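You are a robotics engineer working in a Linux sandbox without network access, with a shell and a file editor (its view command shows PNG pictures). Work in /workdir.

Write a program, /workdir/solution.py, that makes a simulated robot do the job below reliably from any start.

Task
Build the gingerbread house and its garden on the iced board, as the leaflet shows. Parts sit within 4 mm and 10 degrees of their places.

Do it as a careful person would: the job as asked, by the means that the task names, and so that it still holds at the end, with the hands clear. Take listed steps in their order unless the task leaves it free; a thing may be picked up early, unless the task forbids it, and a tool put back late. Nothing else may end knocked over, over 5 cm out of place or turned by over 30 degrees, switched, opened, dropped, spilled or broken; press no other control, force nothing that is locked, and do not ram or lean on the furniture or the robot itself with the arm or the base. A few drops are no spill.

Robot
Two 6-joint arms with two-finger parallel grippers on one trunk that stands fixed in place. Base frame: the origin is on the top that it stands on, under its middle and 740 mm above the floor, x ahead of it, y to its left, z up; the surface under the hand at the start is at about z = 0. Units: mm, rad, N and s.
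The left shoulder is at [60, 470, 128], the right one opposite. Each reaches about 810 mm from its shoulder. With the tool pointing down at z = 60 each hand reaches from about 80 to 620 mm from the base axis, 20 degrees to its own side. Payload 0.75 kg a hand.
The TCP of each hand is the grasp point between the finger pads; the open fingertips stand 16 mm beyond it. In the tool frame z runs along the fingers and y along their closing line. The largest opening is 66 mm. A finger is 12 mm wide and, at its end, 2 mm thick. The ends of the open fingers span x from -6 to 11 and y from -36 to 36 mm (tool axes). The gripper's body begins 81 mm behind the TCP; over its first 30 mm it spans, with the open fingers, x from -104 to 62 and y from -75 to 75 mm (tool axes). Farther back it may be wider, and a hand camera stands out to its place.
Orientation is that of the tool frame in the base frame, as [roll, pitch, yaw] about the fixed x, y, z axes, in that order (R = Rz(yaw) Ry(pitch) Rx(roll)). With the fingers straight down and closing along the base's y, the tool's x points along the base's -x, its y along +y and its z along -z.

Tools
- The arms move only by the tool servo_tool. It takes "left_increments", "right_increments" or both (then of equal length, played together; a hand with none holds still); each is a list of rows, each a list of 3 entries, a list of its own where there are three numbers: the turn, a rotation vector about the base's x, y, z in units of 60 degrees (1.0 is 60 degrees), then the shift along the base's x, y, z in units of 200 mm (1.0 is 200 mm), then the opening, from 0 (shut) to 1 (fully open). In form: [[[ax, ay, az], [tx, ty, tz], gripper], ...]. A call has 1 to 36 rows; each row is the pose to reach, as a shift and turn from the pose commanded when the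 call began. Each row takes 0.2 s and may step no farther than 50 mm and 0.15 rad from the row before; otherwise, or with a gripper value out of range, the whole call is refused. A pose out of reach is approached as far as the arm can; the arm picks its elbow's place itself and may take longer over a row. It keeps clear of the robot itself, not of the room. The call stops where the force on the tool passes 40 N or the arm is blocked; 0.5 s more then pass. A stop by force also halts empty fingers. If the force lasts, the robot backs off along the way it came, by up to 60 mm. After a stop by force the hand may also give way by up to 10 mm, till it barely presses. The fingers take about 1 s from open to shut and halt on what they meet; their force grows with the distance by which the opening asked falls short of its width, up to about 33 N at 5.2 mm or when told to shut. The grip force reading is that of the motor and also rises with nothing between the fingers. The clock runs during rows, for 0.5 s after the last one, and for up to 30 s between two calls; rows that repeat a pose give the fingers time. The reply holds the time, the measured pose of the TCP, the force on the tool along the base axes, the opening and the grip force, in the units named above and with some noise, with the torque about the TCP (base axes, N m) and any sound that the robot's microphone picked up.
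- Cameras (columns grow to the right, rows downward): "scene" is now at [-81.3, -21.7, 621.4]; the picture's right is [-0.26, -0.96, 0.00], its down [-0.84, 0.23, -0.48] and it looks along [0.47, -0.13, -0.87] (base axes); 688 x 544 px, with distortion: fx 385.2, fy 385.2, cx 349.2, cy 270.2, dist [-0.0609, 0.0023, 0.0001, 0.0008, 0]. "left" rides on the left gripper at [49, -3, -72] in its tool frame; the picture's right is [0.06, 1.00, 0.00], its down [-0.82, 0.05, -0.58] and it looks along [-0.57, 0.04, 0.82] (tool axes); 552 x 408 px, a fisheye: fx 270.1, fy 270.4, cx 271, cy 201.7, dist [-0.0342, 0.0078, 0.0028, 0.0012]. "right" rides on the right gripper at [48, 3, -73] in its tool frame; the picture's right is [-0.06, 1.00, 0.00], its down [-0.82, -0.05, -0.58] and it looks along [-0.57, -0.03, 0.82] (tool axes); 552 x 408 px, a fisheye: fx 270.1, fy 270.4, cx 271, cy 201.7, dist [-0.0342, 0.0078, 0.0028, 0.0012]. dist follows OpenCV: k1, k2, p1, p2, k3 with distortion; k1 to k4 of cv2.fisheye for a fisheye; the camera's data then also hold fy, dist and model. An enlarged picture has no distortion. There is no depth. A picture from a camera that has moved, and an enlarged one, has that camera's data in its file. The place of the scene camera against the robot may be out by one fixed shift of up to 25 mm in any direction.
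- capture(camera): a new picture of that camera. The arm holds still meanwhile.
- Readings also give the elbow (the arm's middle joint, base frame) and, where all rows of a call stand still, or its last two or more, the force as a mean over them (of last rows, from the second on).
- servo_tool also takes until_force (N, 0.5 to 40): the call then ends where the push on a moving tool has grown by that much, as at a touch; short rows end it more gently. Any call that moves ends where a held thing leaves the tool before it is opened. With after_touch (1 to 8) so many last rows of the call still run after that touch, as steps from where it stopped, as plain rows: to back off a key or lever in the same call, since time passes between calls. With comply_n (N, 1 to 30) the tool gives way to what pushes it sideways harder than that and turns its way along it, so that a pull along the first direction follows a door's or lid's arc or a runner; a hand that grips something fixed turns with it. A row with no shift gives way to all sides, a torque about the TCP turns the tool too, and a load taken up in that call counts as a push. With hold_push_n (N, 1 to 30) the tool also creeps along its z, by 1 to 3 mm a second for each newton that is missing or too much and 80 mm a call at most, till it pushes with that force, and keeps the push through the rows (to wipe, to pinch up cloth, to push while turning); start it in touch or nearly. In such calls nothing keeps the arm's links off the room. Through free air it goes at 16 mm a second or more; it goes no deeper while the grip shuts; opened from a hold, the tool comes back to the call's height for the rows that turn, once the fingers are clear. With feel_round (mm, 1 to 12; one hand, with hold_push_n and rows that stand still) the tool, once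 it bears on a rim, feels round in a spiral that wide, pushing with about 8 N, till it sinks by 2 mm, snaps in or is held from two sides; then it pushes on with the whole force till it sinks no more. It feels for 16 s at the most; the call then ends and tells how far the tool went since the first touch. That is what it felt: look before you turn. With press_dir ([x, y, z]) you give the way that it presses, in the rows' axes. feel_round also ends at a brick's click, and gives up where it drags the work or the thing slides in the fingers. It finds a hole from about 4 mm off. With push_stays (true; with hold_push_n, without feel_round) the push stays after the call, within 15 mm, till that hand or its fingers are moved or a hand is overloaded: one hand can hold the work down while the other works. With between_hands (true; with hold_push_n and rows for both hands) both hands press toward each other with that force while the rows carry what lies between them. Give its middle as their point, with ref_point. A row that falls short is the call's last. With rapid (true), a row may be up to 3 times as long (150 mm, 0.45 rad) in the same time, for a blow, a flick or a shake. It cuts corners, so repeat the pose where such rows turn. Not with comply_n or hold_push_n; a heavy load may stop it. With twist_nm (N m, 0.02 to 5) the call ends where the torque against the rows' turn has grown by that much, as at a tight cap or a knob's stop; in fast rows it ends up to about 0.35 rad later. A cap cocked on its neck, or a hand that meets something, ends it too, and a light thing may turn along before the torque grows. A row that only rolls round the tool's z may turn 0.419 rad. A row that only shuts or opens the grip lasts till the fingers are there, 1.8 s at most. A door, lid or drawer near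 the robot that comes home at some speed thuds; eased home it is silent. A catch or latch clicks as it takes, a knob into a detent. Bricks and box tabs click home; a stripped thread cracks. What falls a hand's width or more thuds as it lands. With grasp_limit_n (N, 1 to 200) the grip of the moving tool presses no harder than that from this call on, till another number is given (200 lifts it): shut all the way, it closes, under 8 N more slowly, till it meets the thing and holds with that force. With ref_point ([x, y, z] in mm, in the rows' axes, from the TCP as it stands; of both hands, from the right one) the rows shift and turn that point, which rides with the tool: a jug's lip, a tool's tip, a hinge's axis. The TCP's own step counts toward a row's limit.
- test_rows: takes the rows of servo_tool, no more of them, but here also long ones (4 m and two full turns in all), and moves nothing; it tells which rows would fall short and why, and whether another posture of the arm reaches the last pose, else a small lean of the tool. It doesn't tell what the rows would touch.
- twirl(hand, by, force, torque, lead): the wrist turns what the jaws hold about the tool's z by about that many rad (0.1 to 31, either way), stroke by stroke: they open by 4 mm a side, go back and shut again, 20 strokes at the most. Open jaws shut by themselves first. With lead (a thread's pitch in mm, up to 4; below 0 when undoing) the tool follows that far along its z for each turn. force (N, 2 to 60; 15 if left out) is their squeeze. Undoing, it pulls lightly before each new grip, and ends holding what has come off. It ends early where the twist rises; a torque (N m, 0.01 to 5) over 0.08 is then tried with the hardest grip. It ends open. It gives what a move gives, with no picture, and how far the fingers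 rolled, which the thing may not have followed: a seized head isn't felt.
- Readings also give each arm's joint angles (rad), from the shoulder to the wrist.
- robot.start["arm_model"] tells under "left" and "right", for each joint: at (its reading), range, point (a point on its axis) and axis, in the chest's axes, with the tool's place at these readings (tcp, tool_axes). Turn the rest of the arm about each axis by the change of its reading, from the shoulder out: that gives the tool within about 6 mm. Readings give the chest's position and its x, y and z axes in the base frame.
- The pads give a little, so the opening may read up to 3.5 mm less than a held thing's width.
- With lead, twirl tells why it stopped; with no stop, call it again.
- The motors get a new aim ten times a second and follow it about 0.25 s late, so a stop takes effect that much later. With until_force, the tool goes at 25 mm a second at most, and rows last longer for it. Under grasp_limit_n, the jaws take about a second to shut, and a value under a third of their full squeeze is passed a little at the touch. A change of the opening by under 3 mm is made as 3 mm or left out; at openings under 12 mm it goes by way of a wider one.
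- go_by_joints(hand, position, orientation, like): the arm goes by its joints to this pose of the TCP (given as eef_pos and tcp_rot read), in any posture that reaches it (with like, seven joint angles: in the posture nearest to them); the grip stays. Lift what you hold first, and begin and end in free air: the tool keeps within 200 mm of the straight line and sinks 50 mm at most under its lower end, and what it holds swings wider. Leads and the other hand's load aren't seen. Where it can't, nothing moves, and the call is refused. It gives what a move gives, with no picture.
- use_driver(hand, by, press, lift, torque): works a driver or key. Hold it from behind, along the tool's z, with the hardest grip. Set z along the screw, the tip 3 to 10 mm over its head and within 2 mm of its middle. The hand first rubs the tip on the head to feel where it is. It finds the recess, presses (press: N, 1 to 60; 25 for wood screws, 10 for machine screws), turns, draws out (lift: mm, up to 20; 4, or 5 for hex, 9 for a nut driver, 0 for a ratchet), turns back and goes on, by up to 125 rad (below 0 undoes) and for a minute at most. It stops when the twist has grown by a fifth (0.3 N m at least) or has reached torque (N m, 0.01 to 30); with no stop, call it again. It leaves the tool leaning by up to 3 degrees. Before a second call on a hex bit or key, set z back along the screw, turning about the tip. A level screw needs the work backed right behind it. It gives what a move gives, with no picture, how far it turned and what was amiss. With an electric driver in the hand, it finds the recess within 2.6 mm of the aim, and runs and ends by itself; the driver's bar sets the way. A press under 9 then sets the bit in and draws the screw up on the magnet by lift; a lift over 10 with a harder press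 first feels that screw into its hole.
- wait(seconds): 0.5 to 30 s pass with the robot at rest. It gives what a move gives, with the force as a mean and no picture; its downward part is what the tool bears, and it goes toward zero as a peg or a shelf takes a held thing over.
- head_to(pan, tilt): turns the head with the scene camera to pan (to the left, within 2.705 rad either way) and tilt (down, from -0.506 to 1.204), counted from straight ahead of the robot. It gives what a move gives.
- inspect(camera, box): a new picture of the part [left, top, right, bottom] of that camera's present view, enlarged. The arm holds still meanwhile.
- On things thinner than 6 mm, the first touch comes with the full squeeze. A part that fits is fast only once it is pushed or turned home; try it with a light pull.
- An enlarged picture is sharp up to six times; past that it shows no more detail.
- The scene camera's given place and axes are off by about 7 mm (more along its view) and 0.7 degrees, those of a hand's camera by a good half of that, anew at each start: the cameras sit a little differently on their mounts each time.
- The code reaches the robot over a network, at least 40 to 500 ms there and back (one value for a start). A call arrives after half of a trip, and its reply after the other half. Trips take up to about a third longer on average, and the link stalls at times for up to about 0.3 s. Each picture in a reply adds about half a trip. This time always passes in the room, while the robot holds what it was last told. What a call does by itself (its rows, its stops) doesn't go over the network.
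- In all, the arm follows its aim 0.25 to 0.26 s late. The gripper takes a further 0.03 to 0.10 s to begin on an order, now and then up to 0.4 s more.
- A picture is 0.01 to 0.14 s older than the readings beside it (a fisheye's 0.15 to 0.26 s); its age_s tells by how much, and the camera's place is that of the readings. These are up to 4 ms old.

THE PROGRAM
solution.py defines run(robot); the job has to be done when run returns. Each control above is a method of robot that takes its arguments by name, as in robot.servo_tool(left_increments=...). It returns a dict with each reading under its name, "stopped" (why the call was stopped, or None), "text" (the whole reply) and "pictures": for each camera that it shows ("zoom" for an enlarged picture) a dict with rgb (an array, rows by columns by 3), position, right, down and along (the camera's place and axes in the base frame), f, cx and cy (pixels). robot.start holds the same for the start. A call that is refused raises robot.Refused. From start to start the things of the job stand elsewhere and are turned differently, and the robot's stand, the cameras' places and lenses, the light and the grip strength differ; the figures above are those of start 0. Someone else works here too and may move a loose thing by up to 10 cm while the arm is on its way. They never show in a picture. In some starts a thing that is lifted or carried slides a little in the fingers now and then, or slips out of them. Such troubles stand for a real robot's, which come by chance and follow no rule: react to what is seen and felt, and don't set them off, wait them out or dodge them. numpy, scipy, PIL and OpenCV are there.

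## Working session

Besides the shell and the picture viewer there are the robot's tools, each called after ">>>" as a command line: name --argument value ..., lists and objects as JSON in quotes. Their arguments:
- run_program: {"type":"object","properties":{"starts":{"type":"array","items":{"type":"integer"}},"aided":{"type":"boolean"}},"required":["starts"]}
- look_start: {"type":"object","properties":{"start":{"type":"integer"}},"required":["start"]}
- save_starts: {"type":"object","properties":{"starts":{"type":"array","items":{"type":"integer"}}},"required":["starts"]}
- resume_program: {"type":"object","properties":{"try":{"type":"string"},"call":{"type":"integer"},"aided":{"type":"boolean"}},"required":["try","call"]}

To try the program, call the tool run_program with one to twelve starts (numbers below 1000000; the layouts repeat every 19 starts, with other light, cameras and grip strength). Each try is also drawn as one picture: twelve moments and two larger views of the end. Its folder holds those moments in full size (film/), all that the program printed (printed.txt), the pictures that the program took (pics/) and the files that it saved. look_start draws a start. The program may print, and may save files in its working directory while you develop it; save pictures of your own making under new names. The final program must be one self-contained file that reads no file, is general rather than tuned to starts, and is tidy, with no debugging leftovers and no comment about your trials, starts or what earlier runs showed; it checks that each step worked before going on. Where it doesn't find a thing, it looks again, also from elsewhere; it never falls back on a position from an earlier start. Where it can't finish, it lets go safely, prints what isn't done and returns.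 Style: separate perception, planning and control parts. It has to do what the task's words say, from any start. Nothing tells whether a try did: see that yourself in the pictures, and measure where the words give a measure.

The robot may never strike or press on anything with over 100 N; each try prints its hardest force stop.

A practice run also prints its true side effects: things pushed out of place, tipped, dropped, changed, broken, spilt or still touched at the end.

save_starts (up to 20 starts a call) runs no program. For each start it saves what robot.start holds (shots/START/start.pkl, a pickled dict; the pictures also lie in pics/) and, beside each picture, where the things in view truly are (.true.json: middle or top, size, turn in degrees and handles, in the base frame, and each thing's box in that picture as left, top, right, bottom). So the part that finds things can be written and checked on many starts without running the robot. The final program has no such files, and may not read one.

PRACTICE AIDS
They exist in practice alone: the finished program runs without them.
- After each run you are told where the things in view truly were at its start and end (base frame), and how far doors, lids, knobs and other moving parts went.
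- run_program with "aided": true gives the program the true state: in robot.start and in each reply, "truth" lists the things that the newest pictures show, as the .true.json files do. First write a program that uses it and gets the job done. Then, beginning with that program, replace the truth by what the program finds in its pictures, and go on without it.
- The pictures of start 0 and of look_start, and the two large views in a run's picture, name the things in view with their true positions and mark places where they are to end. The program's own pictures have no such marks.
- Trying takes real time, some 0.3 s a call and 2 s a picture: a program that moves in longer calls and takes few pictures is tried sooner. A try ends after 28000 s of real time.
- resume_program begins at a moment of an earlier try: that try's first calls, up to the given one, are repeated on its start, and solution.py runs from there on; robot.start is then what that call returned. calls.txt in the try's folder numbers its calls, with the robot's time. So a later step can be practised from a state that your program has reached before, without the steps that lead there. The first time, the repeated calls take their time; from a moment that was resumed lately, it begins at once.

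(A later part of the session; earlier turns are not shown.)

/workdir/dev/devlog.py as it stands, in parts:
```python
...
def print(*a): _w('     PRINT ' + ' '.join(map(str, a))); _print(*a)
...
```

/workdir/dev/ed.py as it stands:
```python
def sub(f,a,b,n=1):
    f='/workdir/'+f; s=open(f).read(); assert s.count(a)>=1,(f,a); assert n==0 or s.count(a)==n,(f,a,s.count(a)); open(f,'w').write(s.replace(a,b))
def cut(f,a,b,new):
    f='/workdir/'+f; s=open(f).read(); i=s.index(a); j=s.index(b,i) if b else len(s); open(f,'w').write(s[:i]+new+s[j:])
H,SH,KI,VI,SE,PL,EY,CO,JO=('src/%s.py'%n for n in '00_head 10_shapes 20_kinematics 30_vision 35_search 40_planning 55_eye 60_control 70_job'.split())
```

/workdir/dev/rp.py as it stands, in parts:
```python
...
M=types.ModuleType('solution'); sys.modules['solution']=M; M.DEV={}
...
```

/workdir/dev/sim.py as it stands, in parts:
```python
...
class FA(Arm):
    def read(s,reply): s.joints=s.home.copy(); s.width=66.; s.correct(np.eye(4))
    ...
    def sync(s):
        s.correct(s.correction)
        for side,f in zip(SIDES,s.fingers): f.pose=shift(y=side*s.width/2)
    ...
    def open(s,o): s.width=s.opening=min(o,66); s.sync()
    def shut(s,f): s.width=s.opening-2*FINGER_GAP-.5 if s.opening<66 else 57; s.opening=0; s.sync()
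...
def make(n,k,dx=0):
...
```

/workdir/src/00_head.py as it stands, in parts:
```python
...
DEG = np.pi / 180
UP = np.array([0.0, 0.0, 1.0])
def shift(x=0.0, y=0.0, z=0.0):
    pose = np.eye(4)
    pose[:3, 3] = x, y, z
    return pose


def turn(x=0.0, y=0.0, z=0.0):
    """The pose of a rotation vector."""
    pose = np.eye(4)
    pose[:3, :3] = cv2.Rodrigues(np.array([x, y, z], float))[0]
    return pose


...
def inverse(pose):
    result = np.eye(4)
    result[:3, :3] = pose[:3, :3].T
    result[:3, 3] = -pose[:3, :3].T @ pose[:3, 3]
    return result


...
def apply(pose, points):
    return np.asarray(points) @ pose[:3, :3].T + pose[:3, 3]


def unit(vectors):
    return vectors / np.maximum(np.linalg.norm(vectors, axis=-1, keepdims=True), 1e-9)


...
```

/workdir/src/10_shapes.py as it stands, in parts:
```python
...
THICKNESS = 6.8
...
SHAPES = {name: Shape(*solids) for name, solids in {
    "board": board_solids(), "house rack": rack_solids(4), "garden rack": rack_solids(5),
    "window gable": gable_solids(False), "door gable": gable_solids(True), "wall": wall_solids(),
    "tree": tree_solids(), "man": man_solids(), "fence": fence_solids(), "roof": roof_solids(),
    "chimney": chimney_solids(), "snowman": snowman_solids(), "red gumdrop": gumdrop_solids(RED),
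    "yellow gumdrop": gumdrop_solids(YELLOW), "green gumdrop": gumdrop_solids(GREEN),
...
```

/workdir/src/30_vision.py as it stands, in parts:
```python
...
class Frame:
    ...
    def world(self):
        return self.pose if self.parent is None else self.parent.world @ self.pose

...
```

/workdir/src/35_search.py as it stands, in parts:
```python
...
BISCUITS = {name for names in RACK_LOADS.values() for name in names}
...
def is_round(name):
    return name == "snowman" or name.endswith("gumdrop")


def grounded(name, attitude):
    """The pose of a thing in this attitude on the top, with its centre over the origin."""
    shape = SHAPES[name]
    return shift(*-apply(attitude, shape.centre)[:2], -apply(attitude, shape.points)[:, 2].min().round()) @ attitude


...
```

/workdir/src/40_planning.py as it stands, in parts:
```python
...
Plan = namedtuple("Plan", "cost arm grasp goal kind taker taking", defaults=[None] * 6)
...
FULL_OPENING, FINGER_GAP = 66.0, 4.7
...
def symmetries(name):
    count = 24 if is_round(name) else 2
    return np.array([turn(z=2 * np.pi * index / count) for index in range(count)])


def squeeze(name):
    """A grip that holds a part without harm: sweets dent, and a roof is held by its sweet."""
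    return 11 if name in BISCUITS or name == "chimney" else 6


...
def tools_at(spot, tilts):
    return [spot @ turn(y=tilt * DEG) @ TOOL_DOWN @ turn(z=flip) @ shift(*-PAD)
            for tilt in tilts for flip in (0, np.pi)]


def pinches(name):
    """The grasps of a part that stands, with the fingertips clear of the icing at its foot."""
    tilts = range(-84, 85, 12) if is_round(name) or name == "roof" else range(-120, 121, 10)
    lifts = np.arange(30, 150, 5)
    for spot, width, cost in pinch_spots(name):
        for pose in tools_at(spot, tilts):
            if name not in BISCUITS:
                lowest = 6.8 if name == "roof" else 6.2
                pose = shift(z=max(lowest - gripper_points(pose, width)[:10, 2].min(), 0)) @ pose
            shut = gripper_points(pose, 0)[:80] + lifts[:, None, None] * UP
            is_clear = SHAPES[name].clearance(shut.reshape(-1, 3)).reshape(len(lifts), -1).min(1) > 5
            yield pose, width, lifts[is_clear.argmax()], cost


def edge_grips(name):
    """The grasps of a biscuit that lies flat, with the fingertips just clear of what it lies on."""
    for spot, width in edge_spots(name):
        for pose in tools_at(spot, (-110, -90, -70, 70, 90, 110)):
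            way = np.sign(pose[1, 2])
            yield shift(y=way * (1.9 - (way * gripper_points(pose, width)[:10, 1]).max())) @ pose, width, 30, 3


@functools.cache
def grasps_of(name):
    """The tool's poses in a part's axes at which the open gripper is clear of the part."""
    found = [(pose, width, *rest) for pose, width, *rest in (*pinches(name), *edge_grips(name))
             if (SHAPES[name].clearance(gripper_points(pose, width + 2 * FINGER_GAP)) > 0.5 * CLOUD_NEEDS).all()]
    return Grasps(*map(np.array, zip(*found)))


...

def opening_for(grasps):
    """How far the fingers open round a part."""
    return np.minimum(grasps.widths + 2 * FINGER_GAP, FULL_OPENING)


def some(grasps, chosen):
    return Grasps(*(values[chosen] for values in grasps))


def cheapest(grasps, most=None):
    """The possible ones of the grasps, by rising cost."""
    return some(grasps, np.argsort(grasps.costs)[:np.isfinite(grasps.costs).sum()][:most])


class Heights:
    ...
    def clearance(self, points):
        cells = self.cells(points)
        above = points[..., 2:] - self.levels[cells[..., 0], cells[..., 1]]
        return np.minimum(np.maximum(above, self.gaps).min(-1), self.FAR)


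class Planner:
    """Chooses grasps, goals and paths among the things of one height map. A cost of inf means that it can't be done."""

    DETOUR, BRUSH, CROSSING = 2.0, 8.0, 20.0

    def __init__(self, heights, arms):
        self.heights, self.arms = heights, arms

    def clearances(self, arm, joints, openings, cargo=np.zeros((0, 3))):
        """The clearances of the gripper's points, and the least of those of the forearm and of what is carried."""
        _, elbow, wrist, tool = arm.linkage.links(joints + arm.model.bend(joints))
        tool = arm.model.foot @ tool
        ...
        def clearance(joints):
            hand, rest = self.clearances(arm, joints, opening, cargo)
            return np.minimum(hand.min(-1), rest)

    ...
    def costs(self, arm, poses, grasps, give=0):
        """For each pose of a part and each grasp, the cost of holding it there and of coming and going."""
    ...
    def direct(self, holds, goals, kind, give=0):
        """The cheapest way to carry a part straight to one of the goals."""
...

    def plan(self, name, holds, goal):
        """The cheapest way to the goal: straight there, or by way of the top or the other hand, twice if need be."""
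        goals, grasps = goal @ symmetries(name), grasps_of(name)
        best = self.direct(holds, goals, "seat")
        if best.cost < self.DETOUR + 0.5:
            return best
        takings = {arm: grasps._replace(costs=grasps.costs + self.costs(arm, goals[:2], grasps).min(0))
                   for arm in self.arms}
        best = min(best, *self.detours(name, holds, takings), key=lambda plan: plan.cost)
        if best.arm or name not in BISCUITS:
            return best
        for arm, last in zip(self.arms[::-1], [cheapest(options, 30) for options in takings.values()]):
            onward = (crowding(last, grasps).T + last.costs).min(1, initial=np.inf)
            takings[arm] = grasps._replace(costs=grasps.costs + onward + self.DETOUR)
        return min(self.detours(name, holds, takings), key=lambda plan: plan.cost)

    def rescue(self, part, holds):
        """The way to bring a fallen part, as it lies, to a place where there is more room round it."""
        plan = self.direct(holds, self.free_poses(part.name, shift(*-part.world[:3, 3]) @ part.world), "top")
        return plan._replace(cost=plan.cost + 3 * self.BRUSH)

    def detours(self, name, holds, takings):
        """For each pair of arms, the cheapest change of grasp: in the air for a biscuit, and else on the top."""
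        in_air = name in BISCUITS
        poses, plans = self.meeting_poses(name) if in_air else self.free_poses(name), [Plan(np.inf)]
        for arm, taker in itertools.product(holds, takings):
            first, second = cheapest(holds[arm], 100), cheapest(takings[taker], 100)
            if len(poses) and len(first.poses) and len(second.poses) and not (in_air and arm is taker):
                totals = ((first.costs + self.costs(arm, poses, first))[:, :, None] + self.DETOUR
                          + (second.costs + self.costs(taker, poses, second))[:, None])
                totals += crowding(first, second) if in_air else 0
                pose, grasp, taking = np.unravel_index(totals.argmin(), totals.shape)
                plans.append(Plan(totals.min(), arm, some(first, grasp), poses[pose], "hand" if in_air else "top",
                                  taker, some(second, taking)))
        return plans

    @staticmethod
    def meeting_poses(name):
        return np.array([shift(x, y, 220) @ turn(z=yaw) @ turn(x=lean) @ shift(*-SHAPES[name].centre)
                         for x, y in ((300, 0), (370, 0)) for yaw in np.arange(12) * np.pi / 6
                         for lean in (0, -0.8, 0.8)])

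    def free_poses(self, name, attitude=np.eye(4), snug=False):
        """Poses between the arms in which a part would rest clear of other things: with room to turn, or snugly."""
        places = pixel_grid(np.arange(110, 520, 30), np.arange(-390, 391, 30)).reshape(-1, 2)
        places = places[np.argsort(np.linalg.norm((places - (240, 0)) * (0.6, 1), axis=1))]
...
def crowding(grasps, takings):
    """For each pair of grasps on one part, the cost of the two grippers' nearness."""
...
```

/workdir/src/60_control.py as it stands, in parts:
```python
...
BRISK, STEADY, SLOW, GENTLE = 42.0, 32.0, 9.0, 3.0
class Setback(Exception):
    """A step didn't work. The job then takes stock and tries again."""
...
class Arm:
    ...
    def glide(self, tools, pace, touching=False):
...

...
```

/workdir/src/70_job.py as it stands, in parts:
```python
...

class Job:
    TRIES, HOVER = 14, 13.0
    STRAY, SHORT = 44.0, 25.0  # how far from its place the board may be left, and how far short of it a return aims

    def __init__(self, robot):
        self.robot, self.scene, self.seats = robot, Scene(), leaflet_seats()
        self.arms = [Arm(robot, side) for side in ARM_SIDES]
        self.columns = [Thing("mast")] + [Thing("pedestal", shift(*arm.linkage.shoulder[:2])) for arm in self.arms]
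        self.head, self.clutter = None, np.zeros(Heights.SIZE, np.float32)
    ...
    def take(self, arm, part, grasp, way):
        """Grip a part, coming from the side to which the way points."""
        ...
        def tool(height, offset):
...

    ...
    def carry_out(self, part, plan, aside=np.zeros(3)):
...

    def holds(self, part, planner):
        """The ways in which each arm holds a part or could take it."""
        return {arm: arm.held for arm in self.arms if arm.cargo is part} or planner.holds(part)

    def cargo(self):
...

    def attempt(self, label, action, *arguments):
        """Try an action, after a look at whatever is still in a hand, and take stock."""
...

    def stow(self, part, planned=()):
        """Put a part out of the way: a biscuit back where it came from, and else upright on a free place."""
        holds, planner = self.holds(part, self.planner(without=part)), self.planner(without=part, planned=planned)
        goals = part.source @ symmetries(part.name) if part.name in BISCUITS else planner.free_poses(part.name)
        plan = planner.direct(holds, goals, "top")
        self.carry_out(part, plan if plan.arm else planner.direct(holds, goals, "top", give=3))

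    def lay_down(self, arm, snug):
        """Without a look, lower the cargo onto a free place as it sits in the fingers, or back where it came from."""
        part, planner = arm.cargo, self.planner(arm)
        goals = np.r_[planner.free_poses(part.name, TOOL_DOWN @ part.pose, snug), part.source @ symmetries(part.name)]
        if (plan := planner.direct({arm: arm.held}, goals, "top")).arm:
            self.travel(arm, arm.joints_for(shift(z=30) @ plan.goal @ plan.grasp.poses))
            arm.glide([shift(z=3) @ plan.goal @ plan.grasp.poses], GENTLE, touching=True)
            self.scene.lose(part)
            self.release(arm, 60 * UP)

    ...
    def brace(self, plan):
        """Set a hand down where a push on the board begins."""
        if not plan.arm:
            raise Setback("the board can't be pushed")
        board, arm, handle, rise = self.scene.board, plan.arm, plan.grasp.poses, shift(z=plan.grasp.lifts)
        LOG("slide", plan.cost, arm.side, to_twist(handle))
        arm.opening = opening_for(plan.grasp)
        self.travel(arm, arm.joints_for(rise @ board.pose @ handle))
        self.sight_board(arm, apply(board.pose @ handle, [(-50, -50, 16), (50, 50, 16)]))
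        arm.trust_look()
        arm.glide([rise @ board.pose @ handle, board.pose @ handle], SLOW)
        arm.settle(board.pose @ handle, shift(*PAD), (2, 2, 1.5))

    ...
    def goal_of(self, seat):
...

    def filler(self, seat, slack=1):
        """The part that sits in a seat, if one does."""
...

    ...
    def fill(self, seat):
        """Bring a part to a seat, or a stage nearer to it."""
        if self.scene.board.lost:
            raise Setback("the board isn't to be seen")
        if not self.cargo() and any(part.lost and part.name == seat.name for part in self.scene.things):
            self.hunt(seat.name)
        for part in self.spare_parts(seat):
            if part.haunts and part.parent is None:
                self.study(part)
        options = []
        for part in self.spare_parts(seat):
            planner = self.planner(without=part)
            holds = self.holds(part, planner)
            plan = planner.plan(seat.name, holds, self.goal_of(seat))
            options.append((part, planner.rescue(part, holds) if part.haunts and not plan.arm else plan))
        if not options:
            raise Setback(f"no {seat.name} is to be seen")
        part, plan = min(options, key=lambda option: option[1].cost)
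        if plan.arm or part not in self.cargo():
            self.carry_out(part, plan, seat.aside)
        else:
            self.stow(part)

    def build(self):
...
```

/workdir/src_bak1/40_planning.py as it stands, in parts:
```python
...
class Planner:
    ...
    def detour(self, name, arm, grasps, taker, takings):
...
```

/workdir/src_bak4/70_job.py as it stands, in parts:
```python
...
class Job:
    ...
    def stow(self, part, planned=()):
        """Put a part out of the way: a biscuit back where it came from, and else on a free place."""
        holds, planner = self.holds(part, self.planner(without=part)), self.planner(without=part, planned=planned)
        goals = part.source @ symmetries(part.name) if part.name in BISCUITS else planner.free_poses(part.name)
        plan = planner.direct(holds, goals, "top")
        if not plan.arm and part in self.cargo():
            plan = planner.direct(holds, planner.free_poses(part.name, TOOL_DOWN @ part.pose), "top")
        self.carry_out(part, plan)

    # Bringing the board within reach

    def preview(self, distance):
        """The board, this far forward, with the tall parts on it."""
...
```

View /workdir/v/a.png

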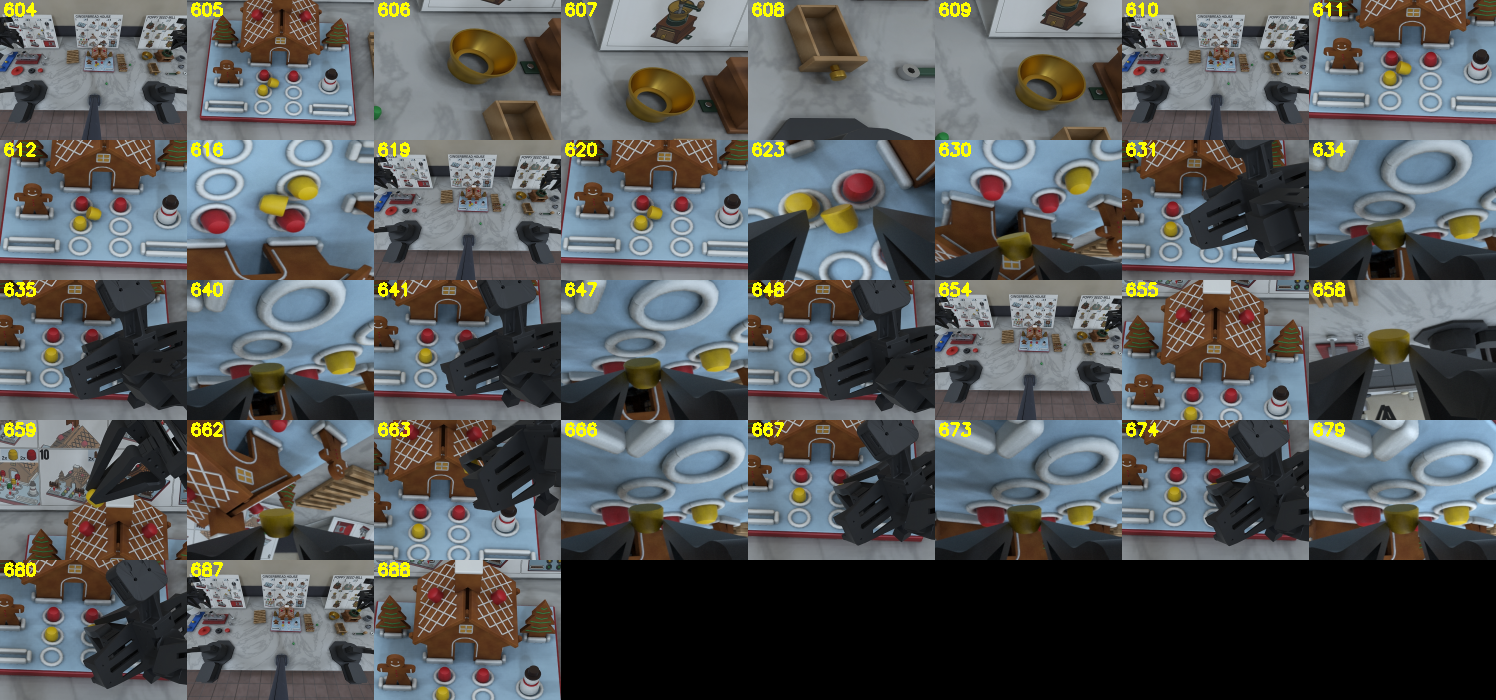

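```bash
cd /workdir; python - <<'EOF'
exec(open('/workdir/dev/ed.py').read())
cut(PL,'''    def rescue(self''','''    def detours(''','''    def rescue(self, part, holds, plan):
        """Amend the plan for a fallen part: if there is none, or the hand would lie nearly flat to set a sweet upright,
        the part is first brought, as it lies, to a place where there is more room round it.
        """
        if plan.arm and not (is_round(part.name) and (plan.goal @ plan.grasp.poses)[2, 2] > -np.cos(self.FLAT)):
            return plan
        move = self.direct(holds, self.free_poses(part.name, shift(*-part.world[:3, 3]) @ part.world), "top")
        return move._replace(cost=move.cost + 3 * self.BRUSH) if move.arm else plan

    def straddle(self, part, goal):
        """The plan for upright, open fingers round a biscuit that leans at its goal, and the shift to where it is."""
        grasps = some(grasps_of(part.name), grasps_of(part.name).widths == THICKNESS)
        top = (0, 0, 0.75 * part.shape.high[2])
        lean = shift(*(apply(part.world, top) - apply(goal, top))[:2])
        grasps = grasps._replace(widths=grasps.widths + 0.3 * top[2])
        holds = {arm: grasps._replace(costs=grasps.costs + self.costs(arm, (lean @ goal)[None], grasps)[0])
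                 for arm in self.arms}
        return self.direct(holds, goal[None], "seat"), lean

''')
sub(PL,'DETOUR, BRUSH, CROSSING = 2.0, 8.0, 20.0','DETOUR, BRUSH, CROSSING, FLAT = 2.0, 8.0, 20.0, 65 * DEG')
cut(JO,'''    def stow(self''','''    def lay_down(''','''    def stow(self, part, planned=()):
        """Put a part out of the way: a biscuit back where it came from, and else upright on a free place.

        A sweet that is held so that it can't be set upright is laid down, to be taken anew.
        """
        holds, planner = self.holds(part, self.planner(without=part)), self.planner(without=part, planned=planned)
        goals = part.source @ symmetries(part.name) if part.name in BISCUITS else planner.free_poses(part.name)
        plan = planner.direct(holds, goals, "top")
        if not plan.arm and is_round(part.name) and part in self.cargo():
            self.lay_down(*holds)
        else:
            self.carry_out(part, plan if plan.arm else planner.direct(holds, goals, "top", give=3))

''')
sub(JO,'def lay_down(self, arm, snug):','def lay_down(self, arm, snug=False):')
sub(JO,'''    def holds(self, part, planner):''','''    def straighten(self, part, seat):
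        """Stand a biscuit that leans in its seat upright: the fingers come down round it, go to the seat and shut."""
        board, goal = self.scene.board, self.goal_of(seat)
        plan, lean = self.planner(without=part).straddle(part, goal)
        if not plan.arm:
            raise Setback(f"the {part.name} leans out of reach")
        arm, grasp = plan.arm, plan.grasp
        self.brace(plan._replace(grasp=grasp._replace(poses=inverse(board.pose) @ lean @ goal @ grasp.poses)))
        part.parent, part.pose, part.showing = board, seat.pose, np.inf
        arm.glide([part.world @ grasp.poses], GENTLE, touching=True)
        arm.shut(squeeze(part.name))
        arm.open(THICKNESS + 2 * FINGER_GAP)
        arm.glide([shift(z=grasp.lifts) @ arm.tool.pose], SLOW)

    def holds(self, part, planner):''')
sub(JO,'''        """Set a hand down where a push on the board begins."""''','''        """Set a hand down where a push begins. The plan's grasp is in the board's axes."""''')
sub(JO,"planner.rescue(part, holds) if part.haunts and not plan.arm else plan","planner.rescue(part, holds, plan) if part.haunts else plan")
sub(JO,'''        if plan.arm or part not in self.cargo():
            self.carry_out(part, plan, seat.aside)
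        else:
            self.stow(part)
''','''        if not plan.arm and part in self.cargo():
            self.stow(part)
        elif not plan.arm and leans_at(part, self.goal_of(seat)):
            self.straighten(part, seat)
        else:
            self.carry_out(part, plan, seat.aside)
''')
sub(JO,'''class Job:''','''def leans_at(part, goal):
    """Whether a part is a biscuit that has its foot at the goal and hasn't toppled."""
    return part.name in BISCUITS and np.linalg.norm((part.world - goal)[:3, 3]) < 8 and part.world[2, 2] > 0.8


class Job:''')
EOF
grep -n "def attach" -A8 src/*.py; grep -n "def is_round" -A3 src/*.py; grep -n "def doubt_rest" -A14 src/*.py
cd dev; export OMP_NUM_THREADS=1 OPENBLAS_NUM_THREADS=1; cat > sim4.py <<'EOF'
from sim import *
np.set_printoptions(precision=1,suppress=True,linewidth=200)
def prep(n,k,upto):
    job=make(n,k); b=job.scene.board; used=[]
    for seat in job.seats[:upto]:
        t=next(t for t in job.scene.things if t.name==seat.name and t not in used); used.append(t); t.lost=False; t.parent,t.pose=b,seat.pose
    return job,used
def run(job,seat,label):
    out=[]
    def log(tag,*a,**kw):
        if tag=='plan': out.append('%s %s %.1f'%(a[1],a[2],a[3]))
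        if tag=='slide': out.append('brace %.1f %s'%a[:2])
    M.LOG=log; M.print=lambda s: out.append('['+s+']')
    for i in range(4):
        if not job.filler(seat): job.attempt(seat.label,job.fill,seat)
    print(label,out,'OK' if job.filler(seat) else 'NOT',flush=True)
for n,k in ((7,1),(10,2),(1,3),(17,4)):
    job,used=prep(n,k,4); used[0].pose=job.seats[0].pose@shift(y=2)@turn(x=-22*DEG)
    run(job,job.seats[0],f'lean {n} {used[0].centre}')
# a sweet held at 85 degrees
for n,k in ((8,1),):
    job,used=prep(n,k,14); seat=job.seats[14]; t=next(t for t in job.scene.things if t.name==seat.name and t not in used); t.lost=False
    arm=job.arms[1]; g=grasps_of(t.name); i=np.argmax(g.poses[:,2,2]); arm.grasp=some(g,i); t.source=t.world
    t.parent,t.pose=arm.tool,inverse(g.poses[i]); arm.cargo=t; arm.width=17.; arm.opening=0; arm.sync()
    job.attempt(seat.label,job.fill,seat); print('held',arm.cargo,t.lost,t.haunts,t.world[:3,2],t.centre)
    # lying between the others
    for yaw in (0,40,90,200):
        job,used=prep(n,k,14); t=next(t for t in job.scene.things if t.name==seat.name and t not in used); t.lost=False; b=job.scene.board
        t.pose=b.pose@shift(-8,-46,14)@turn(z=yaw*DEG)@grounded(t.name,turn(x=97*DEG)); t.haunts=[t.centre]; job.study=lambda p:None
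        run(job,seat,f'lying {yaw}')
EOF
timeout 400 python sim4.py
```

```text
src/30_vision.py:31:    def attach(self, parent):
src/30_vision.py-32-        self.pose, self.parent = self.world if parent is None else inverse(parent.world) @ self.world, parent
src/30_vision.py-33-
src/30_vision.py-34-
src/30_vision.py-35-def chroma(rgb):
src/30_vision.py-36-    logs = np.log(rgb.astype(np.float32) + 6)
src/30_vision.py-37-    return logs[..., ::2] - logs[..., 1:2]
src/30_vision.py-38-
src/30_vision.py-39-
src/35_search.py:60:def is_round(name):
src/35_search.py-61-    return name == "snowman" or name.endswith("gumdrop")
src/35_search.py-62-
src/35_search.py-63-
src/35_search.py:42:    def doubt_rest(self, size):
src/35_search.py-43-        """Set the doubt of a thing at rest whose place is unsure by about this many mm and degrees."""
src/35_search.py-44-        upright = self.world[2, 2] > 0.98
src/35_search.py-45-        if upright and self.name in BISCUITS:
src/35_search.py-46-            self.doubt = spread((size, size, 0.3), (size, 0.3, size))
src/35_search.py-47-        elif upright and self.parent is None:
src/35_search.py-48-            self.doubt_place((size, size, 0.2), (0.1, 0.1, size))
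src/35_search.py-49-        elif upright and self.name == "chimney":
src/35_search.py-50-            self.doubt = spread((size, size, 0.1), (0.2, size, size))
src/35_search.py-51-        else:
src/35_search.py-52-            self.doubt_place((size, size, size / (4 if self.parent else 2)), size)
src/35_search.py-53-
src/35_search.py-54-
src/35_search.py-55-def surroundings(points, margin):
src/35_search.py-56-    """The corners of a box round the points that is wider by the margin."""
lean 7 [483.7  13.3  61.4] ['brace 0.3 left'] OK
lean 10 [520.2 -31.4  61.4] ['[window gable: the window gable leans out of reach]', '[window gable: the window gable leans out of reach]', '[window gable: the window gable leans out of reach]', '[window gable: the window gable leans out of reach]'] NOT
lean 1 [513.3 -47.3  61.4] ['[window gable: the window gable leans out of reach]', '[window gable: the window gable leans out of reach]', '[window gable: the window gable leans out of reach]', '[window gable: the window gable leans out of reach]'] NOT
lean 17 [480.5 -24.1  61.4] ['brace 0.3 right'] OK
held None True [array([200., -90.,   0.])] [ 0.9 -0.5  0.1] [200.  -90.   12.7]
lying 0 ["[right yellow gumdrop: the yellow gumdrop can't be brought there]", "[right yellow gumdrop: the yellow gumdrop can't be brought there]", "[right yellow gumdrop: the yellow gumdrop can't be brought there]", "[right yellow gumdrop: the yellow gumdrop can't be brought there]"] NOT
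lying 40 ["[right yellow gumdrop: the yellow gumdrop can't be brought there]", "[right yellow gumdrop: the yellow gumdrop can't be brought there]", "[right yellow gumdrop: the yellow gumdrop can't be brought there]", "[right yellow gumdrop: the yellow gumdrop can't be brought there]"] NOT
lying 90 ["[right yellow gumdrop: the yellow gumdrop can't be brought there]", "[right yellow gumdrop: the yellow gumdrop can't be brought there]", "[right yellow gumdrop: the yellow gumdrop can't be brought there]", "[right yellow gumdrop: the yellow gumdrop can't be brought there]"] NOT
lying 200 ["[right yellow gumdrop: the yellow gumdrop can't be brought there]", "[right yellow gumdrop: the yellow gumdrop can't be brought there]", "[right yellow gumdrop: the yellow gumdrop can't be brought there]", "[right yellow gumdrop: the yellow gumdrop can't be brought there]"] NOT
```

```bash
cd /workdir; python - <<'EOF'
exec(open('/workdir/dev/ed.py').read())
cut(PL,'''    def straddle(self''','''    def detours(''','''    def straddle(self, part, goal):
        """The plan for upright fingers, wide open, at the goal of a biscuit that leans there.

        Also the shift from the goal with which they just pass its top.
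        """
        grasps, top = some(grasps_of(part.name), grasps_of(part.name).widths == THICKNESS), part.shape.high * UP
        grasps = grasps._replace(widths=grasps.widths + FULL_OPENING)
        lean = (apply(part.world, top) - apply(goal, top))[:2]
        aside = shift(*unit(lean) * max(np.linalg.norm(lean) - (FULL_OPENING - THICKNESS) / 2 + FINGER_GAP, 0))
        holds = {arm: grasps._replace(costs=grasps.costs + self.costs(arm, (aside @ goal)[None], grasps)[0])
                 for arm in self.arms}
        return self.direct(holds, goal[None], "seat"), aside

''')
sub(JO,"plan, lean = self.planner(without=part).straddle(part, goal)","plan, aside = self.planner(without=part).straddle(part, goal)")
sub(JO,"inverse(board.pose) @ lean @ goal","inverse(board.pose) @ aside @ goal")
EOF
cd dev; export OMP_NUM_THREADS=1 OPENBLAS_NUM_THREADS=1; python - <<'EOF'
s=open('sim4.py').read()
s=s.replace("for yaw in (0,40,90,200):","for yaw,x,y in ((0,0,-43),(40,0,-43),(90,0,-43),(200,-3,-43),(270,-3,-43),(120,0,-75),(300,45,-75),(30,55,-30),(0,0,-10)):").replace("shift(-8,-46,14)","shift(x,y,13)").replace("f'lying {yaw}'","f'lying {yaw} {x} {y}'")
s=s.replace("((7,1),(10,2),(1,3),(17,4))","((7,1),(10,2),(10,5),(1,3),(3,6),(17,4),(0,7))")
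s=s.replace("M.print=lambda s: out.append('['+s+']')","M.print=lambda s: out.append(s[-12:])")
open('sim4.py','w').write(s)
EOF
timeout 400 python sim4.py; grep -n "^def unit" -A3 ../src/*.py
```

```text
lean 7 [483.7  13.3  61.4] ['brace 0.3 left'] OK
lean 10 [520.2 -31.4  61.4] ['brace 0.4 right'] OK
lean 10 [520.2 -31.4  61.4] ['brace 0.4 right'] OK
lean 1 [513.3 -47.3  61.4] ['brace 0.7 right'] OK
lean 3 [505.9 -43.4  61.4] ['brace 0.3 right'] OK
lean 17 [480.5 -24.1  61.4] ['brace 0.1 right'] OK
lean 0 [ 226.8 -125.7   61.4] ['right seat 0.9'] OK
held None True [array([200., -90.,   0.])] [ 0.9 -0.5  0.1] [200.  -90.   12.7]
lying 0 0 -43 ['rought there', 'rought there', 'rought there', 'rought there'] NOT
lying 40 0 -43 ['right seat 2.0'] OK
lying 90 0 -43 ['rought there', 'rought there', 'rought there', 'rought there'] NOT
lying 200 -3 -43 ['rought there', 'rought there', 'rought there', 'rought there'] NOT
lying 270 -3 -43 ['rought there', 'rought there', 'rought there', 'rought there'] NOT
lying 120 0 -75 ['right seat 10.6'] OK
lying 300 45 -75 ['right seat 10.7'] OK
lying 30 55 -30 ['rought there', 'rought there', 'rought there', 'rought there'] NOT
lying 0 0 -10 ['rought there', 'rought there', 'rought there', 'rought there'] NOT
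../src/00_head.py:67:def unit(vectors):
../src/00_head.py-68-    return vectors / np.maximum(np.linalg.norm(vectors, axis=-1, keepdims=True), 1e-9)
../src/00_head.py-69-
../src/00_head.py-70-
```

```bash
cd /workdir/dev; export OMP_NUM_THREADS=1 OPENBLAS_NUM_THREADS=1; cat > sim5.py <<'EOF'
from sim import *
np.set_printoptions(precision=1,suppress=True,linewidth=200)
def prep(n,k,upto):
    job=make(n,k); b=job.scene.board; used=[]
    for seat in job.seats[:upto]:
        t=next(t for t in job.scene.things if t.name==seat.name and t not in used); used.append(t); t.lost=False; t.parent,t.pose=b,seat.pose
    return job,used
rng=np.random.default_rng(1); res=[]
for i in range(int(sys.argv[1])):
    n=[8,7,3,0,12,14][i%6]; up=int(rng.integers(11,17)); job,used=prep(n,1+i%5,up); seat=job.seats[up]; b=job.scene.board
    t=next(t for t in job.scene.things if t.name==seat.name and t not in used); t.lost=False
    H=job.planner(without=t).heights
    while True:
        x,y,yaw=rng.uniform(-75,75),rng.uniform(-108,-10),rng.uniform(0,360)
        t.pose=b.pose@shift(x,y,13)@turn(z=yaw*DEG)@grounded(t.name,turn(x=97*DEG))
        pts=apply(t.world,SHAPES[t.name].points)
        if min(o.shape.clearance(apply(inverse(o.world),pts+.7*UP)).min() for o in [b]+used)>0: break
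    t.haunts=[t.centre]; job.study=lambda p:None; out=[]
    def log(tag,*a,**kw):
        if tag=='plan': out.append('%s%.0f'%(a[2][0],a[3]))
    M.LOG=log; M.print=lambda s: out.append('!')
    for j in range(4):
        if not job.filler(seat) and '!' not in out: job.attempt(seat.label,job.fill,seat)
    res.append(bool(job.filler(seat))); print('%d(%d,%d,%d)%s%s'%(n,x,y,yaw,''.join(out),'' if res[-1] else ' NOT'),end=' | ',flush=True)
print('\nOK',sum(res),'of',len(res))
EOF
time timeout 250 python sim5.py 36; cd ..; python - <<'EOF'
exec(open('/workdir/dev/ed.py').read())
sub(PL,'''    tilts = range(-84, 85, 12) if is_round(name) or name == "roof" else range(-120, 121, 10)''','''    tilts = range(-144, 145, 12) if is_round(name) else range(-84, 85, 12) if name == "roof" else range(-120, 121, 10)''')
sub(PL,'''@functools.cache
def grasps_of(name):''','''def end_grips(name):
    """The grasps of a sweet that lies on its side, by its two ends."""
    length = SHAPES[name].high[2]
    for pose in tools_at(shift(z=length / 2) @ turn(x=np.pi / 2), range(0, 360, 12)) if is_round(name) else ():
        yield pose, length, 30, 1


@functools.cache
def grasps_of(name):''')
sub(PL,"(*pinches(name), *edge_grips(name))","(*pinches(name), *edge_grips(name), *end_grips(name))")
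EOF
cd dev; time timeout 250 python sim5.py 36
```

```text
8(-28,-66,297)t25s0 | 7(38,-55,118)! NOT | 3(-29,-63,48)s2 | 0(-14,-88,94)t34s0 | 12(-32,-60,353)s1 | 14(-33,-92,349)t33s0 | 8(4,-62,22)s1 | 7(1,-34,53)! NOT | 3(53,-23,315)! NOT | 0(-4,-81,2)s0 | 12(-42,-45,289)! NOT | 14(59,-66,212)! NOT | 8(57,-43,88)s10 | 7(40,-87,299)s1 | 3(-15,-107,94)s2 | 0(-11,-97,227)s1 | 12(55,-46,291)s0 | 14(-23,-54,70)t34s0 | 8(-38,-82,26)s11 | 7(-55,-71,151)! NOT | 3(-6,-50,302)s1 | 0(33,-72,161)! NOT | 12(-27,-77,207)! NOT | 14(38,-49,330)s0 | 8(0,-100,175)t33! NOT | 7(-43,-94,182)! NOT | 3(-52,-13,144)! NOT | 0(35,-89,141)s0 | 12(51,-69,350)s11 | 14(18,-40,187)! NOT | 8(21,-70,137)! NOT | 7(0,-106,177)t25! NOT | 3(-43,-19,6)! NOT | 0(52,-48,290)s11 | 12(-7,-71,171)s0 | 14(54,-36,216)! NOT | 
OK 20 of 36
8(-28,-66,297)t25s0 | 7(38,-55,118)t26! NOT | 3(-29,-63,48)s2 | 0(-14,-88,94)t25s0 | 12(-32,-60,353)s1 | 14(-33,-92,349)t25s0 | 8(4,-62,22)s1 | 7(1,-34,53)t34s2 | 3(53,-23,315)! NOT | 0(-4,-81,2)s0 | 12(-42,-45,289)t34s3 | 14(59,-66,212)t26! NOT | 8(57,-43,88)s10 | 7(40,-87,299)s1 | 3(-15,-107,94)s2 | 0(-11,-97,227)s1 | 12(55,-46,291)s0 | 14(-23,-54,70)t26s0 | 8(-38,-82,26)s11 | 7(-55,-71,151)t24! NOT | 3(-6,-50,302)s1 | 0(33,-72,161)t24! NOT | 12(-27,-77,207)t33! NOT | 14(38,-49,330)s0 | 8(0,-100,175)t26s2 | 7(-43,-94,182)t33s0 | 3(-52,-13,144)! NOT | 0(35,-89,141)s0 | 12(51,-69,350)s11 | 14(18,-40,187)t24! NOT | 8(21,-70,137)t24s11 | 7(0,-106,177)t24! NOT | 3(-43,-19,6)! NOT | 0(52,-48,290)s11 | 12(-7,-71,171)s0 | 14(54,-36,216)! NOT | 
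OK 25 of 36
real	0m53.266s
user	0m50.876s
sys	0m1.420s

real	1m16.906s
user	1m14.340s
sys	0m1.729s
```

```bash
cd /workdir; python - <<'EOF'
exec(open('/workdir/dev/ed.py').read())
cut(PL,'''    def plan(self, name''','''    def straddle(''','''    def takings(self, name, goal):
        """For each arm, the grasps with the cost of holding a part at its goal by them."""
        goals, grasps = goal @ symmetries(name)[:2], grasps_of(name)
        return {arm: grasps._replace(costs=grasps.costs + self.costs(arm, goals, grasps).min(0)) for arm in self.arms}

    def plan(self, name, holds, goal):
        """The cheapest way to the goal: straight there, or by way of the top or the other hand, twice if need be."""
        best, in_air = self.direct(holds, goal @ symmetries(name), "seat"), name in BISCUITS
        if best.cost < self.DETOUR + 0.5:
            return best
        grasps, takings = grasps_of(name), self.takings(name, goal)
        poses = self.meeting_poses(name) if in_air else self.free_poses(name)
        best = min(best, self.detour(holds, takings, poses, in_air), key=lambda plan: plan.cost)
        if best.arm or not in_air:
            return best
        for arm, last in zip(self.arms[::-1], [cheapest(options, 30) for options in takings.values()]):
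            onward = (crowding(last, grasps).T + last.costs).min(1, initial=np.inf)
            takings[arm] = grasps._replace(costs=grasps.costs + onward + self.DETOUR)
        return self.detour(holds, takings, poses, in_air)

    def rescue(self, part, holds, goal):
        """The plan for a fallen part. It is first brought, as it lies, to a place where it is easier to take, if else
        there is no way, or if the hand would have to lie nearly flat to set a sweet upright.
        """
        plan = self.plan(part.name, holds, goal)
        if plan.arm and not (is_round(part.name) and (plan.goal @ plan.grasp.poses)[2, 2] > -np.cos(self.FLAT)):
            return plan
        poses = self.free_poses(part.name, shift(*-part.world[:3, 3]) @ part.world)
        takings = {arm: some(grasps, grasps.poses[:, 2, 2] < -np.cos(self.FLAT))
                   for arm, grasps in self.takings(part.name, goal).items()}
        move = self.detour(holds, takings, poses, False)
        if not (move.arm or plan.arm):
            move = self.direct(holds, poses, "top")
        return move._replace(cost=move.cost + 3 * self.BRUSH) if move.arm else plan

''')
cut(PL,'''    def detours(self''','''    @staticmethod
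    def meeting_poses''','''    def detour(self, holds, takings, poses, in_air):
        """The cheapest change of grasp with the part in one of the poses: from hand to hand, or on the top."""
        plans = [Plan(np.inf)]
        for arm, taker in itertools.product(holds, takings):
            first, second = cheapest(holds[arm], 100), cheapest(takings[taker], 100)
            if len(poses) and len(first.poses) and len(second.poses) and not (in_air and arm is taker):
                totals = ((first.costs + self.costs(arm, poses, first))[:, :, None] + self.DETOUR
                          + (second.costs + self.costs(taker, poses, second))[:, None])
                totals += crowding(first, second) if in_air else 0
                pose, grasp, taking = np.unravel_index(totals.argmin(), totals.shape)
                plans.append(Plan(totals.min(), arm, some(first, grasp), poses[pose], "hand" if in_air else "top",
                                  taker, some(second, taking)))
        return min(plans, key=lambda plan: plan.cost)

''')
sub(PL,'''        takings = {arm: some(grasps, grasps.poses[:, 2, 2] < -np.cos(self.FLAT))
                   for arm, grasps in self.takings(part.name, goal).items()}
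        move = self.detour(holds, takings, poses, False)
''','''        takings = {arm: grasps._replace(costs=grasps.costs + self.BRUSH * is_flat(grasps.poses))
                   for arm, grasps in self.takings(part.name, goal).items()}
        move = self.detour(holds, takings, poses, False)
''')
sub(PL,"(is_round(part.name) and (plan.goal @ plan.grasp.poses)[2, 2] > -np.cos(self.FLAT))","(is_round(part.name) and is_flat(plan.goal @ plan.grasp.poses))")
sub(PL,'DETOUR, BRUSH, CROSSING, FLAT = 2.0, 8.0, 20.0, 65 * DEG','DETOUR, BRUSH, CROSSING = 2.0, 8.0, 20.0')
sub(PL,'''def opening_for(grasps):''','''def is_flat(tools):
    """Whether the fingers lie nearly level in these poses of the tool."""
    return tools[..., 2, 2] > -np.cos(65 * DEG)


def opening_for(grasps):''')
sub(JO,'''            holds = self.holds(part, planner)
            plan = planner.plan(seat.name, holds, self.goal_of(seat))
            options.append((part, planner.rescue(part, holds, plan) if part.haunts else plan))
''','''            holds, goal = self.holds(part, planner), self.goal_of(seat)
            plan = planner.rescue(part, holds, goal) if part.haunts else planner.plan(part.name, holds, goal)
            options.append((part, plan))
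''')
EOF
grep -n "haunts" src/*.py | cut -c1-150; cd dev; export OMP_NUM_THREADS=1 OPENBLAS_NUM_THREADS=1; time timeout 250 python sim5.py 36
```

```text
src/35_search.py:18:    and haunts are the places where it was lost since it was last gripped.
src/35_search.py:23:        self.name, self.lost, self.showing, self.source, self.haunts = name, lost, None, None, []
src/35_search.py:35:        return min((np.linalg.norm((place - haunt)[:2]) / 120 for haunt in self.haunts), default=0)
src/35_search.py:295:        thing.haunts.insert(0, thing.centre * (1, 1, 0))
src/70_job.py:120:        for target in [place for part in parts for place in part.haunts[:1]] + list(around):
src/70_job.py:144:            if self.scene.examine(arm.eye, part, part.haunts[0] + 14 * UP, fallen=True):
src/70_job.py:252:        arm.cargo, arm.grasp, arm.displays, part.haunts = part, grasp, 0, []
src/70_job.py:523:            if part.haunts and part.parent is None:
src/70_job.py:529:            plan = planner.rescue(part, holds, goal) if part.haunts else planner.plan(part.name, holds, goal)
8(-28,-66,297)t25s0 | 7(38,-55,118)t26! NOT | 3(-29,-63,48)s2 | 0(-14,-88,94)t25s0 | 12(-32,-60,353)s1 | 14(-33,-92,349)t25s0 | 8(4,-62,22)s1 | 7(1,-34,53)t34s2 | 3(53,-23,315)! NOT | 0(-4,-81,2)s0 | 12(-42,-45,289)t34s3 | 14(59,-66,212)t26! NOT | 8(57,-43,88)s10 | 7(40,-87,299)s1 | 3(-15,-107,94)s2 | 0(-11,-97,227)s1 | 12(55,-46,291)s0 | 14(-23,-54,70)t26s0 | 8(-38,-82,26)s11 | 7(-55,-71,151)t24! NOT | 3(-6,-50,302)s1 | 0(33,-72,161)t24! NOT | 12(-27,-77,207)t33! NOT | 14(38,-49,330)s0 | 8(0,-100,175)t26s2 | 7(-43,-94,182)t33s0 | 3(-52,-13,144)! NOT | 0(35,-89,141)s0 | 12(51,-69,350)s11 | 14(18,-40,187)t24! NOT | 8(21,-70,137)t24s11 | 7(0,-106,177)t24! NOT | 3(-43,-19,6)! NOT | 0(52,-48,290)s11 | 12(-7,-71,171)s0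 | 14(54,-36,216)! NOT | 
OK 25 of 36
real	1m27.598s
user	1m23.945s
sys	0m2.108s
```

```bash
cd /workdir; python - <<'EOF'
exec(open('/workdir/dev/ed.py').read())
sub(PL,'''        takings = {arm: grasps._replace(costs=grasps.costs + self.BRUSH * is_flat(grasps.poses))
                   for arm, grasps in self.takings(part.name, goal).items()}
''','''        takings = {arm: some(grasps, ~is_flat(part.world @ grasps.poses) & ~is_flat(goal @ grasps.poses))
                   for arm, grasps in self.takings(part.name, goal).items()}
''')
EOF
cd dev; sed -i "s/M.print=lambda s: out.append('!')/M.print=lambda s: out.extend(['!',s[-9:]])/" sim5.py; export OMP_NUM_THREADS=1 OPENBLAS_NUM_THREADS=1; time timeout 250 python sim5.py 36
```

```text
8(-28,-66,297)t25s0 | 7(38,-55,118)t26!ght there NOT | 3(-29,-63,48)s2 | 0(-14,-88,94)t25s0 | 12(-32,-60,353)s1 | 14(-33,-92,349)t25s0 | 8(4,-62,22)s1 | 7(1,-34,53)t34s2 | 3(53,-23,315)!ght there NOT | 0(-4,-81,2)s0 | 12(-42,-45,289)t34s3 | 14(59,-66,212)t26!ght there NOT | 8(57,-43,88)s10 | 7(40,-87,299)s1 | 3(-15,-107,94)s2 | 0(-11,-97,227)s1 | 12(55,-46,291)s0 | 14(-23,-54,70)t26s0 | 8(-38,-82,26)s11 | 7(-55,-71,151)t24!ght there NOT | 3(-6,-50,302)s1 | 0(33,-72,161)t24!ght there NOT | 12(-27,-77,207)t33!ght there NOT | 14(38,-49,330)s0 | 8(0,-100,175)t26s2 | 7(-43,-94,182)t33s0 | 3(-52,-13,144)!ght there NOT | 0(35,-89,141)s0 | 12(51,-69,350)s11 | 14(18,-40,187)t24!ght there NOT | 8(21,-70,137)t24s11 | 7(0,-106,177)t24!ght there NOT | 3(-43,-19,6)!ght there NOT | 0(52,-48,290)s11 | 12(-7,-71,171)s0 | 14(54,-36,216)!ght there NOT | 
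OK 25 of 36
real	1m22.437s
user	1m19.438s
sys	0m1.977s
```

```bash
cd /workdir/dev; export OMP_NUM_THREADS=1 OPENBLAS_NUM_THREADS=1; python - <<'EOF'
s=open('sim5.py').read()
s=s.replace("    t.haunts=[t.centre]","    if i not in (1,11,19,21): continue\n    t.haunts=[t.centre]")
s=s.replace("    res.append(","""    pl=job.planner(without=t); tk=pl.takings(t.name,job.goal_of(seat)); hd=pl.holds(t); g=grasps_of(t.name); rel=np.arccos(np.clip(-g.poses[:,2,2],-1,1))/DEG
    print('\\n',seat.label,t.centre,t.world[:3,2],[(np.unique(rel[np.isfinite(tk[a].costs)].round()),np.unique(rel[np.isfinite(hd[a].costs)].round())) for a in job.arms])
    res.append(""")
open('sim6.py','w').write(s)
EOF
python sim6.py 22
```

```text
 right yellow gumdrop [200. -60.   9.] [-0.9 -0.4 -0.1] [(array([12., 24., 36., 48.]), array([108., 120., 132., 144.])), (array([12., 24., 36., 48.]), array([ 84.,  90.,  96., 108., 120., 132., 144.]))]
7(38,-55,118)t26!ght there NOT | 
 right yellow gumdrop [140.  60.   9.] [-1.  -0.1 -0.1] [(array([36.]), array([108., 120., 132., 144.])), (array([12., 24., 36.]), array([108., 120., 132., 144.]))]
14(59,-66,212)t26!ght there NOT | 
 right green gumdrop [200.   0.   9.] [-0.5 -0.8 -0.1] [(array([ 0., 12., 24., 36., 48.]), array([ 84.,  90.,  96., 108., 120., 132., 144.])), (array([ 0., 12., 24., 36., 48., 60.]), array([ 72.,  84.,  90.,  96., 108., 120.]))]
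7(-55,-71,151)t24!ght there NOT | 
 right yellow gumdrop [260.  60.   9.] [-0.9  0.4 -0.1] [(array([36.]), array([ 60.,  72.,  84.,  90.,  96., 108., 120., 132., 144.])), (array([12., 24., 36., 48.]), array([ 84.,  90.,  96., 108., 120., 132.]))]
0(33,-72,161)t24!ght there NOT | 
OK 0 of 4
```

```bash
cd /workdir; python - <<'EOF'
exec(open('/workdir/dev/ed.py').read())
cut(PL,'''    def takings(self, name''','''    def straddle(''','''    def plan(self, name, holds, goal):
        """The cheapest way to the goal: straight there, or by way of the top or the other hand, twice if need be."""
        goals, grasps, in_air = goal @ symmetries(name), grasps_of(name), name in BISCUITS
        best = self.direct(holds, goals, "seat")
        if best.cost < self.DETOUR + 0.5:
            return best
        takings = {arm: grasps._replace(costs=grasps.costs + self.costs(arm, goals[:2], grasps).min(0))
                   for arm in self.arms}
        poses = self.meeting_poses(name) if in_air else self.free_poses(name)
        best = min(best, self.detour(holds, takings, poses, in_air), key=lambda plan: plan.cost)
        if best.arm or not in_air:
            return best
        for arm, last in zip(self.arms[::-1], [cheapest(options, 30) for options in takings.values()]):
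            onward = (crowding(last, grasps).T + last.costs).min(1, initial=np.inf)
            takings[arm] = grasps._replace(costs=grasps.costs + onward + self.DETOUR)
        return self.detour(holds, takings, poses, in_air)

    def rescue(self, part, holds, goal):
        """The plan for a fallen part.

        If there is no way to the goal, or the hand would have to lie flat to set a sweet upright, the part is first
        brought, as it lies, to a place where it is easier to take.
        """
        plan, grasps = self.plan(part.name, holds, goal), grasps_of(part.name)
        if plan.arm and not (is_round(part.name) and is_flat(plan.goal @ plan.grasp.poses)):
            return plan
        poses = self.free_poses(part.name, shift(*-part.world[:3, 3]) @ part.world)
        righting = some(grasps, ~is_flat(part.world @ grasps.poses) & ~is_flat(grasps.poses))
        move = self.detour(holds, dict.fromkeys(self.arms, righting), poses, in_air=False)
        if not (move.arm or plan.arm):
            move = self.direct(holds, poses, "top")
        return move._replace(cost=move.cost + 3 * self.BRUSH) if move.arm else plan

''')
EOF
cd dev; export OMP_NUM_THREADS=1 OPENBLAS_NUM_THREADS=1; time timeout 250 python sim5.py 36
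```

```text
8(-28,-66,297)t27s0 | 7(38,-55,118)t29s10 | 3(-29,-63,48)s2 | 0(-14,-88,94)t28s0 | 12(-32,-60,353)s1 | 14(-33,-92,349)t28s0 | 8(4,-62,22)s1 | 7(1,-34,53)t36s2 | 3(53,-23,315)!ght there NOT | 0(-4,-81,2)s0 | 12(-42,-45,289)t36s2 | 14(59,-66,212)t30!ght there NOT | 8(57,-43,88)s10 | 7(40,-87,299)s1 | 3(-15,-107,94)s2 | 0(-11,-97,227)s1 | 12(55,-46,291)s0 | 14(-23,-54,70)t29s0 | 8(-38,-82,26)s11 | 7(-55,-71,151)t27s12 | 3(-6,-50,302)s1 | 0(33,-72,161)t26!ght there NOT | 12(-27,-77,207)t35s2 | 14(38,-49,330)s0 | 8(0,-100,175)t29s2 | 7(-43,-94,182)t36s0 | 3(-52,-13,144)!ght there NOT | 0(35,-89,141)s0 | 12(51,-69,350)s11 | 14(18,-40,187)t27!ght there NOT | 8(21,-70,137)t27s3 | 7(0,-106,177)t26s4 | 3(-43,-19,6)!ght there NOT | 0(52,-48,290)s11 | 12(-7,-71,171)s0 | 14(54,-36,216)!ght there NOT | 
OK 29 of 36
real	1m29.004s
user	1m26.381s
sys	0m1.909s
```

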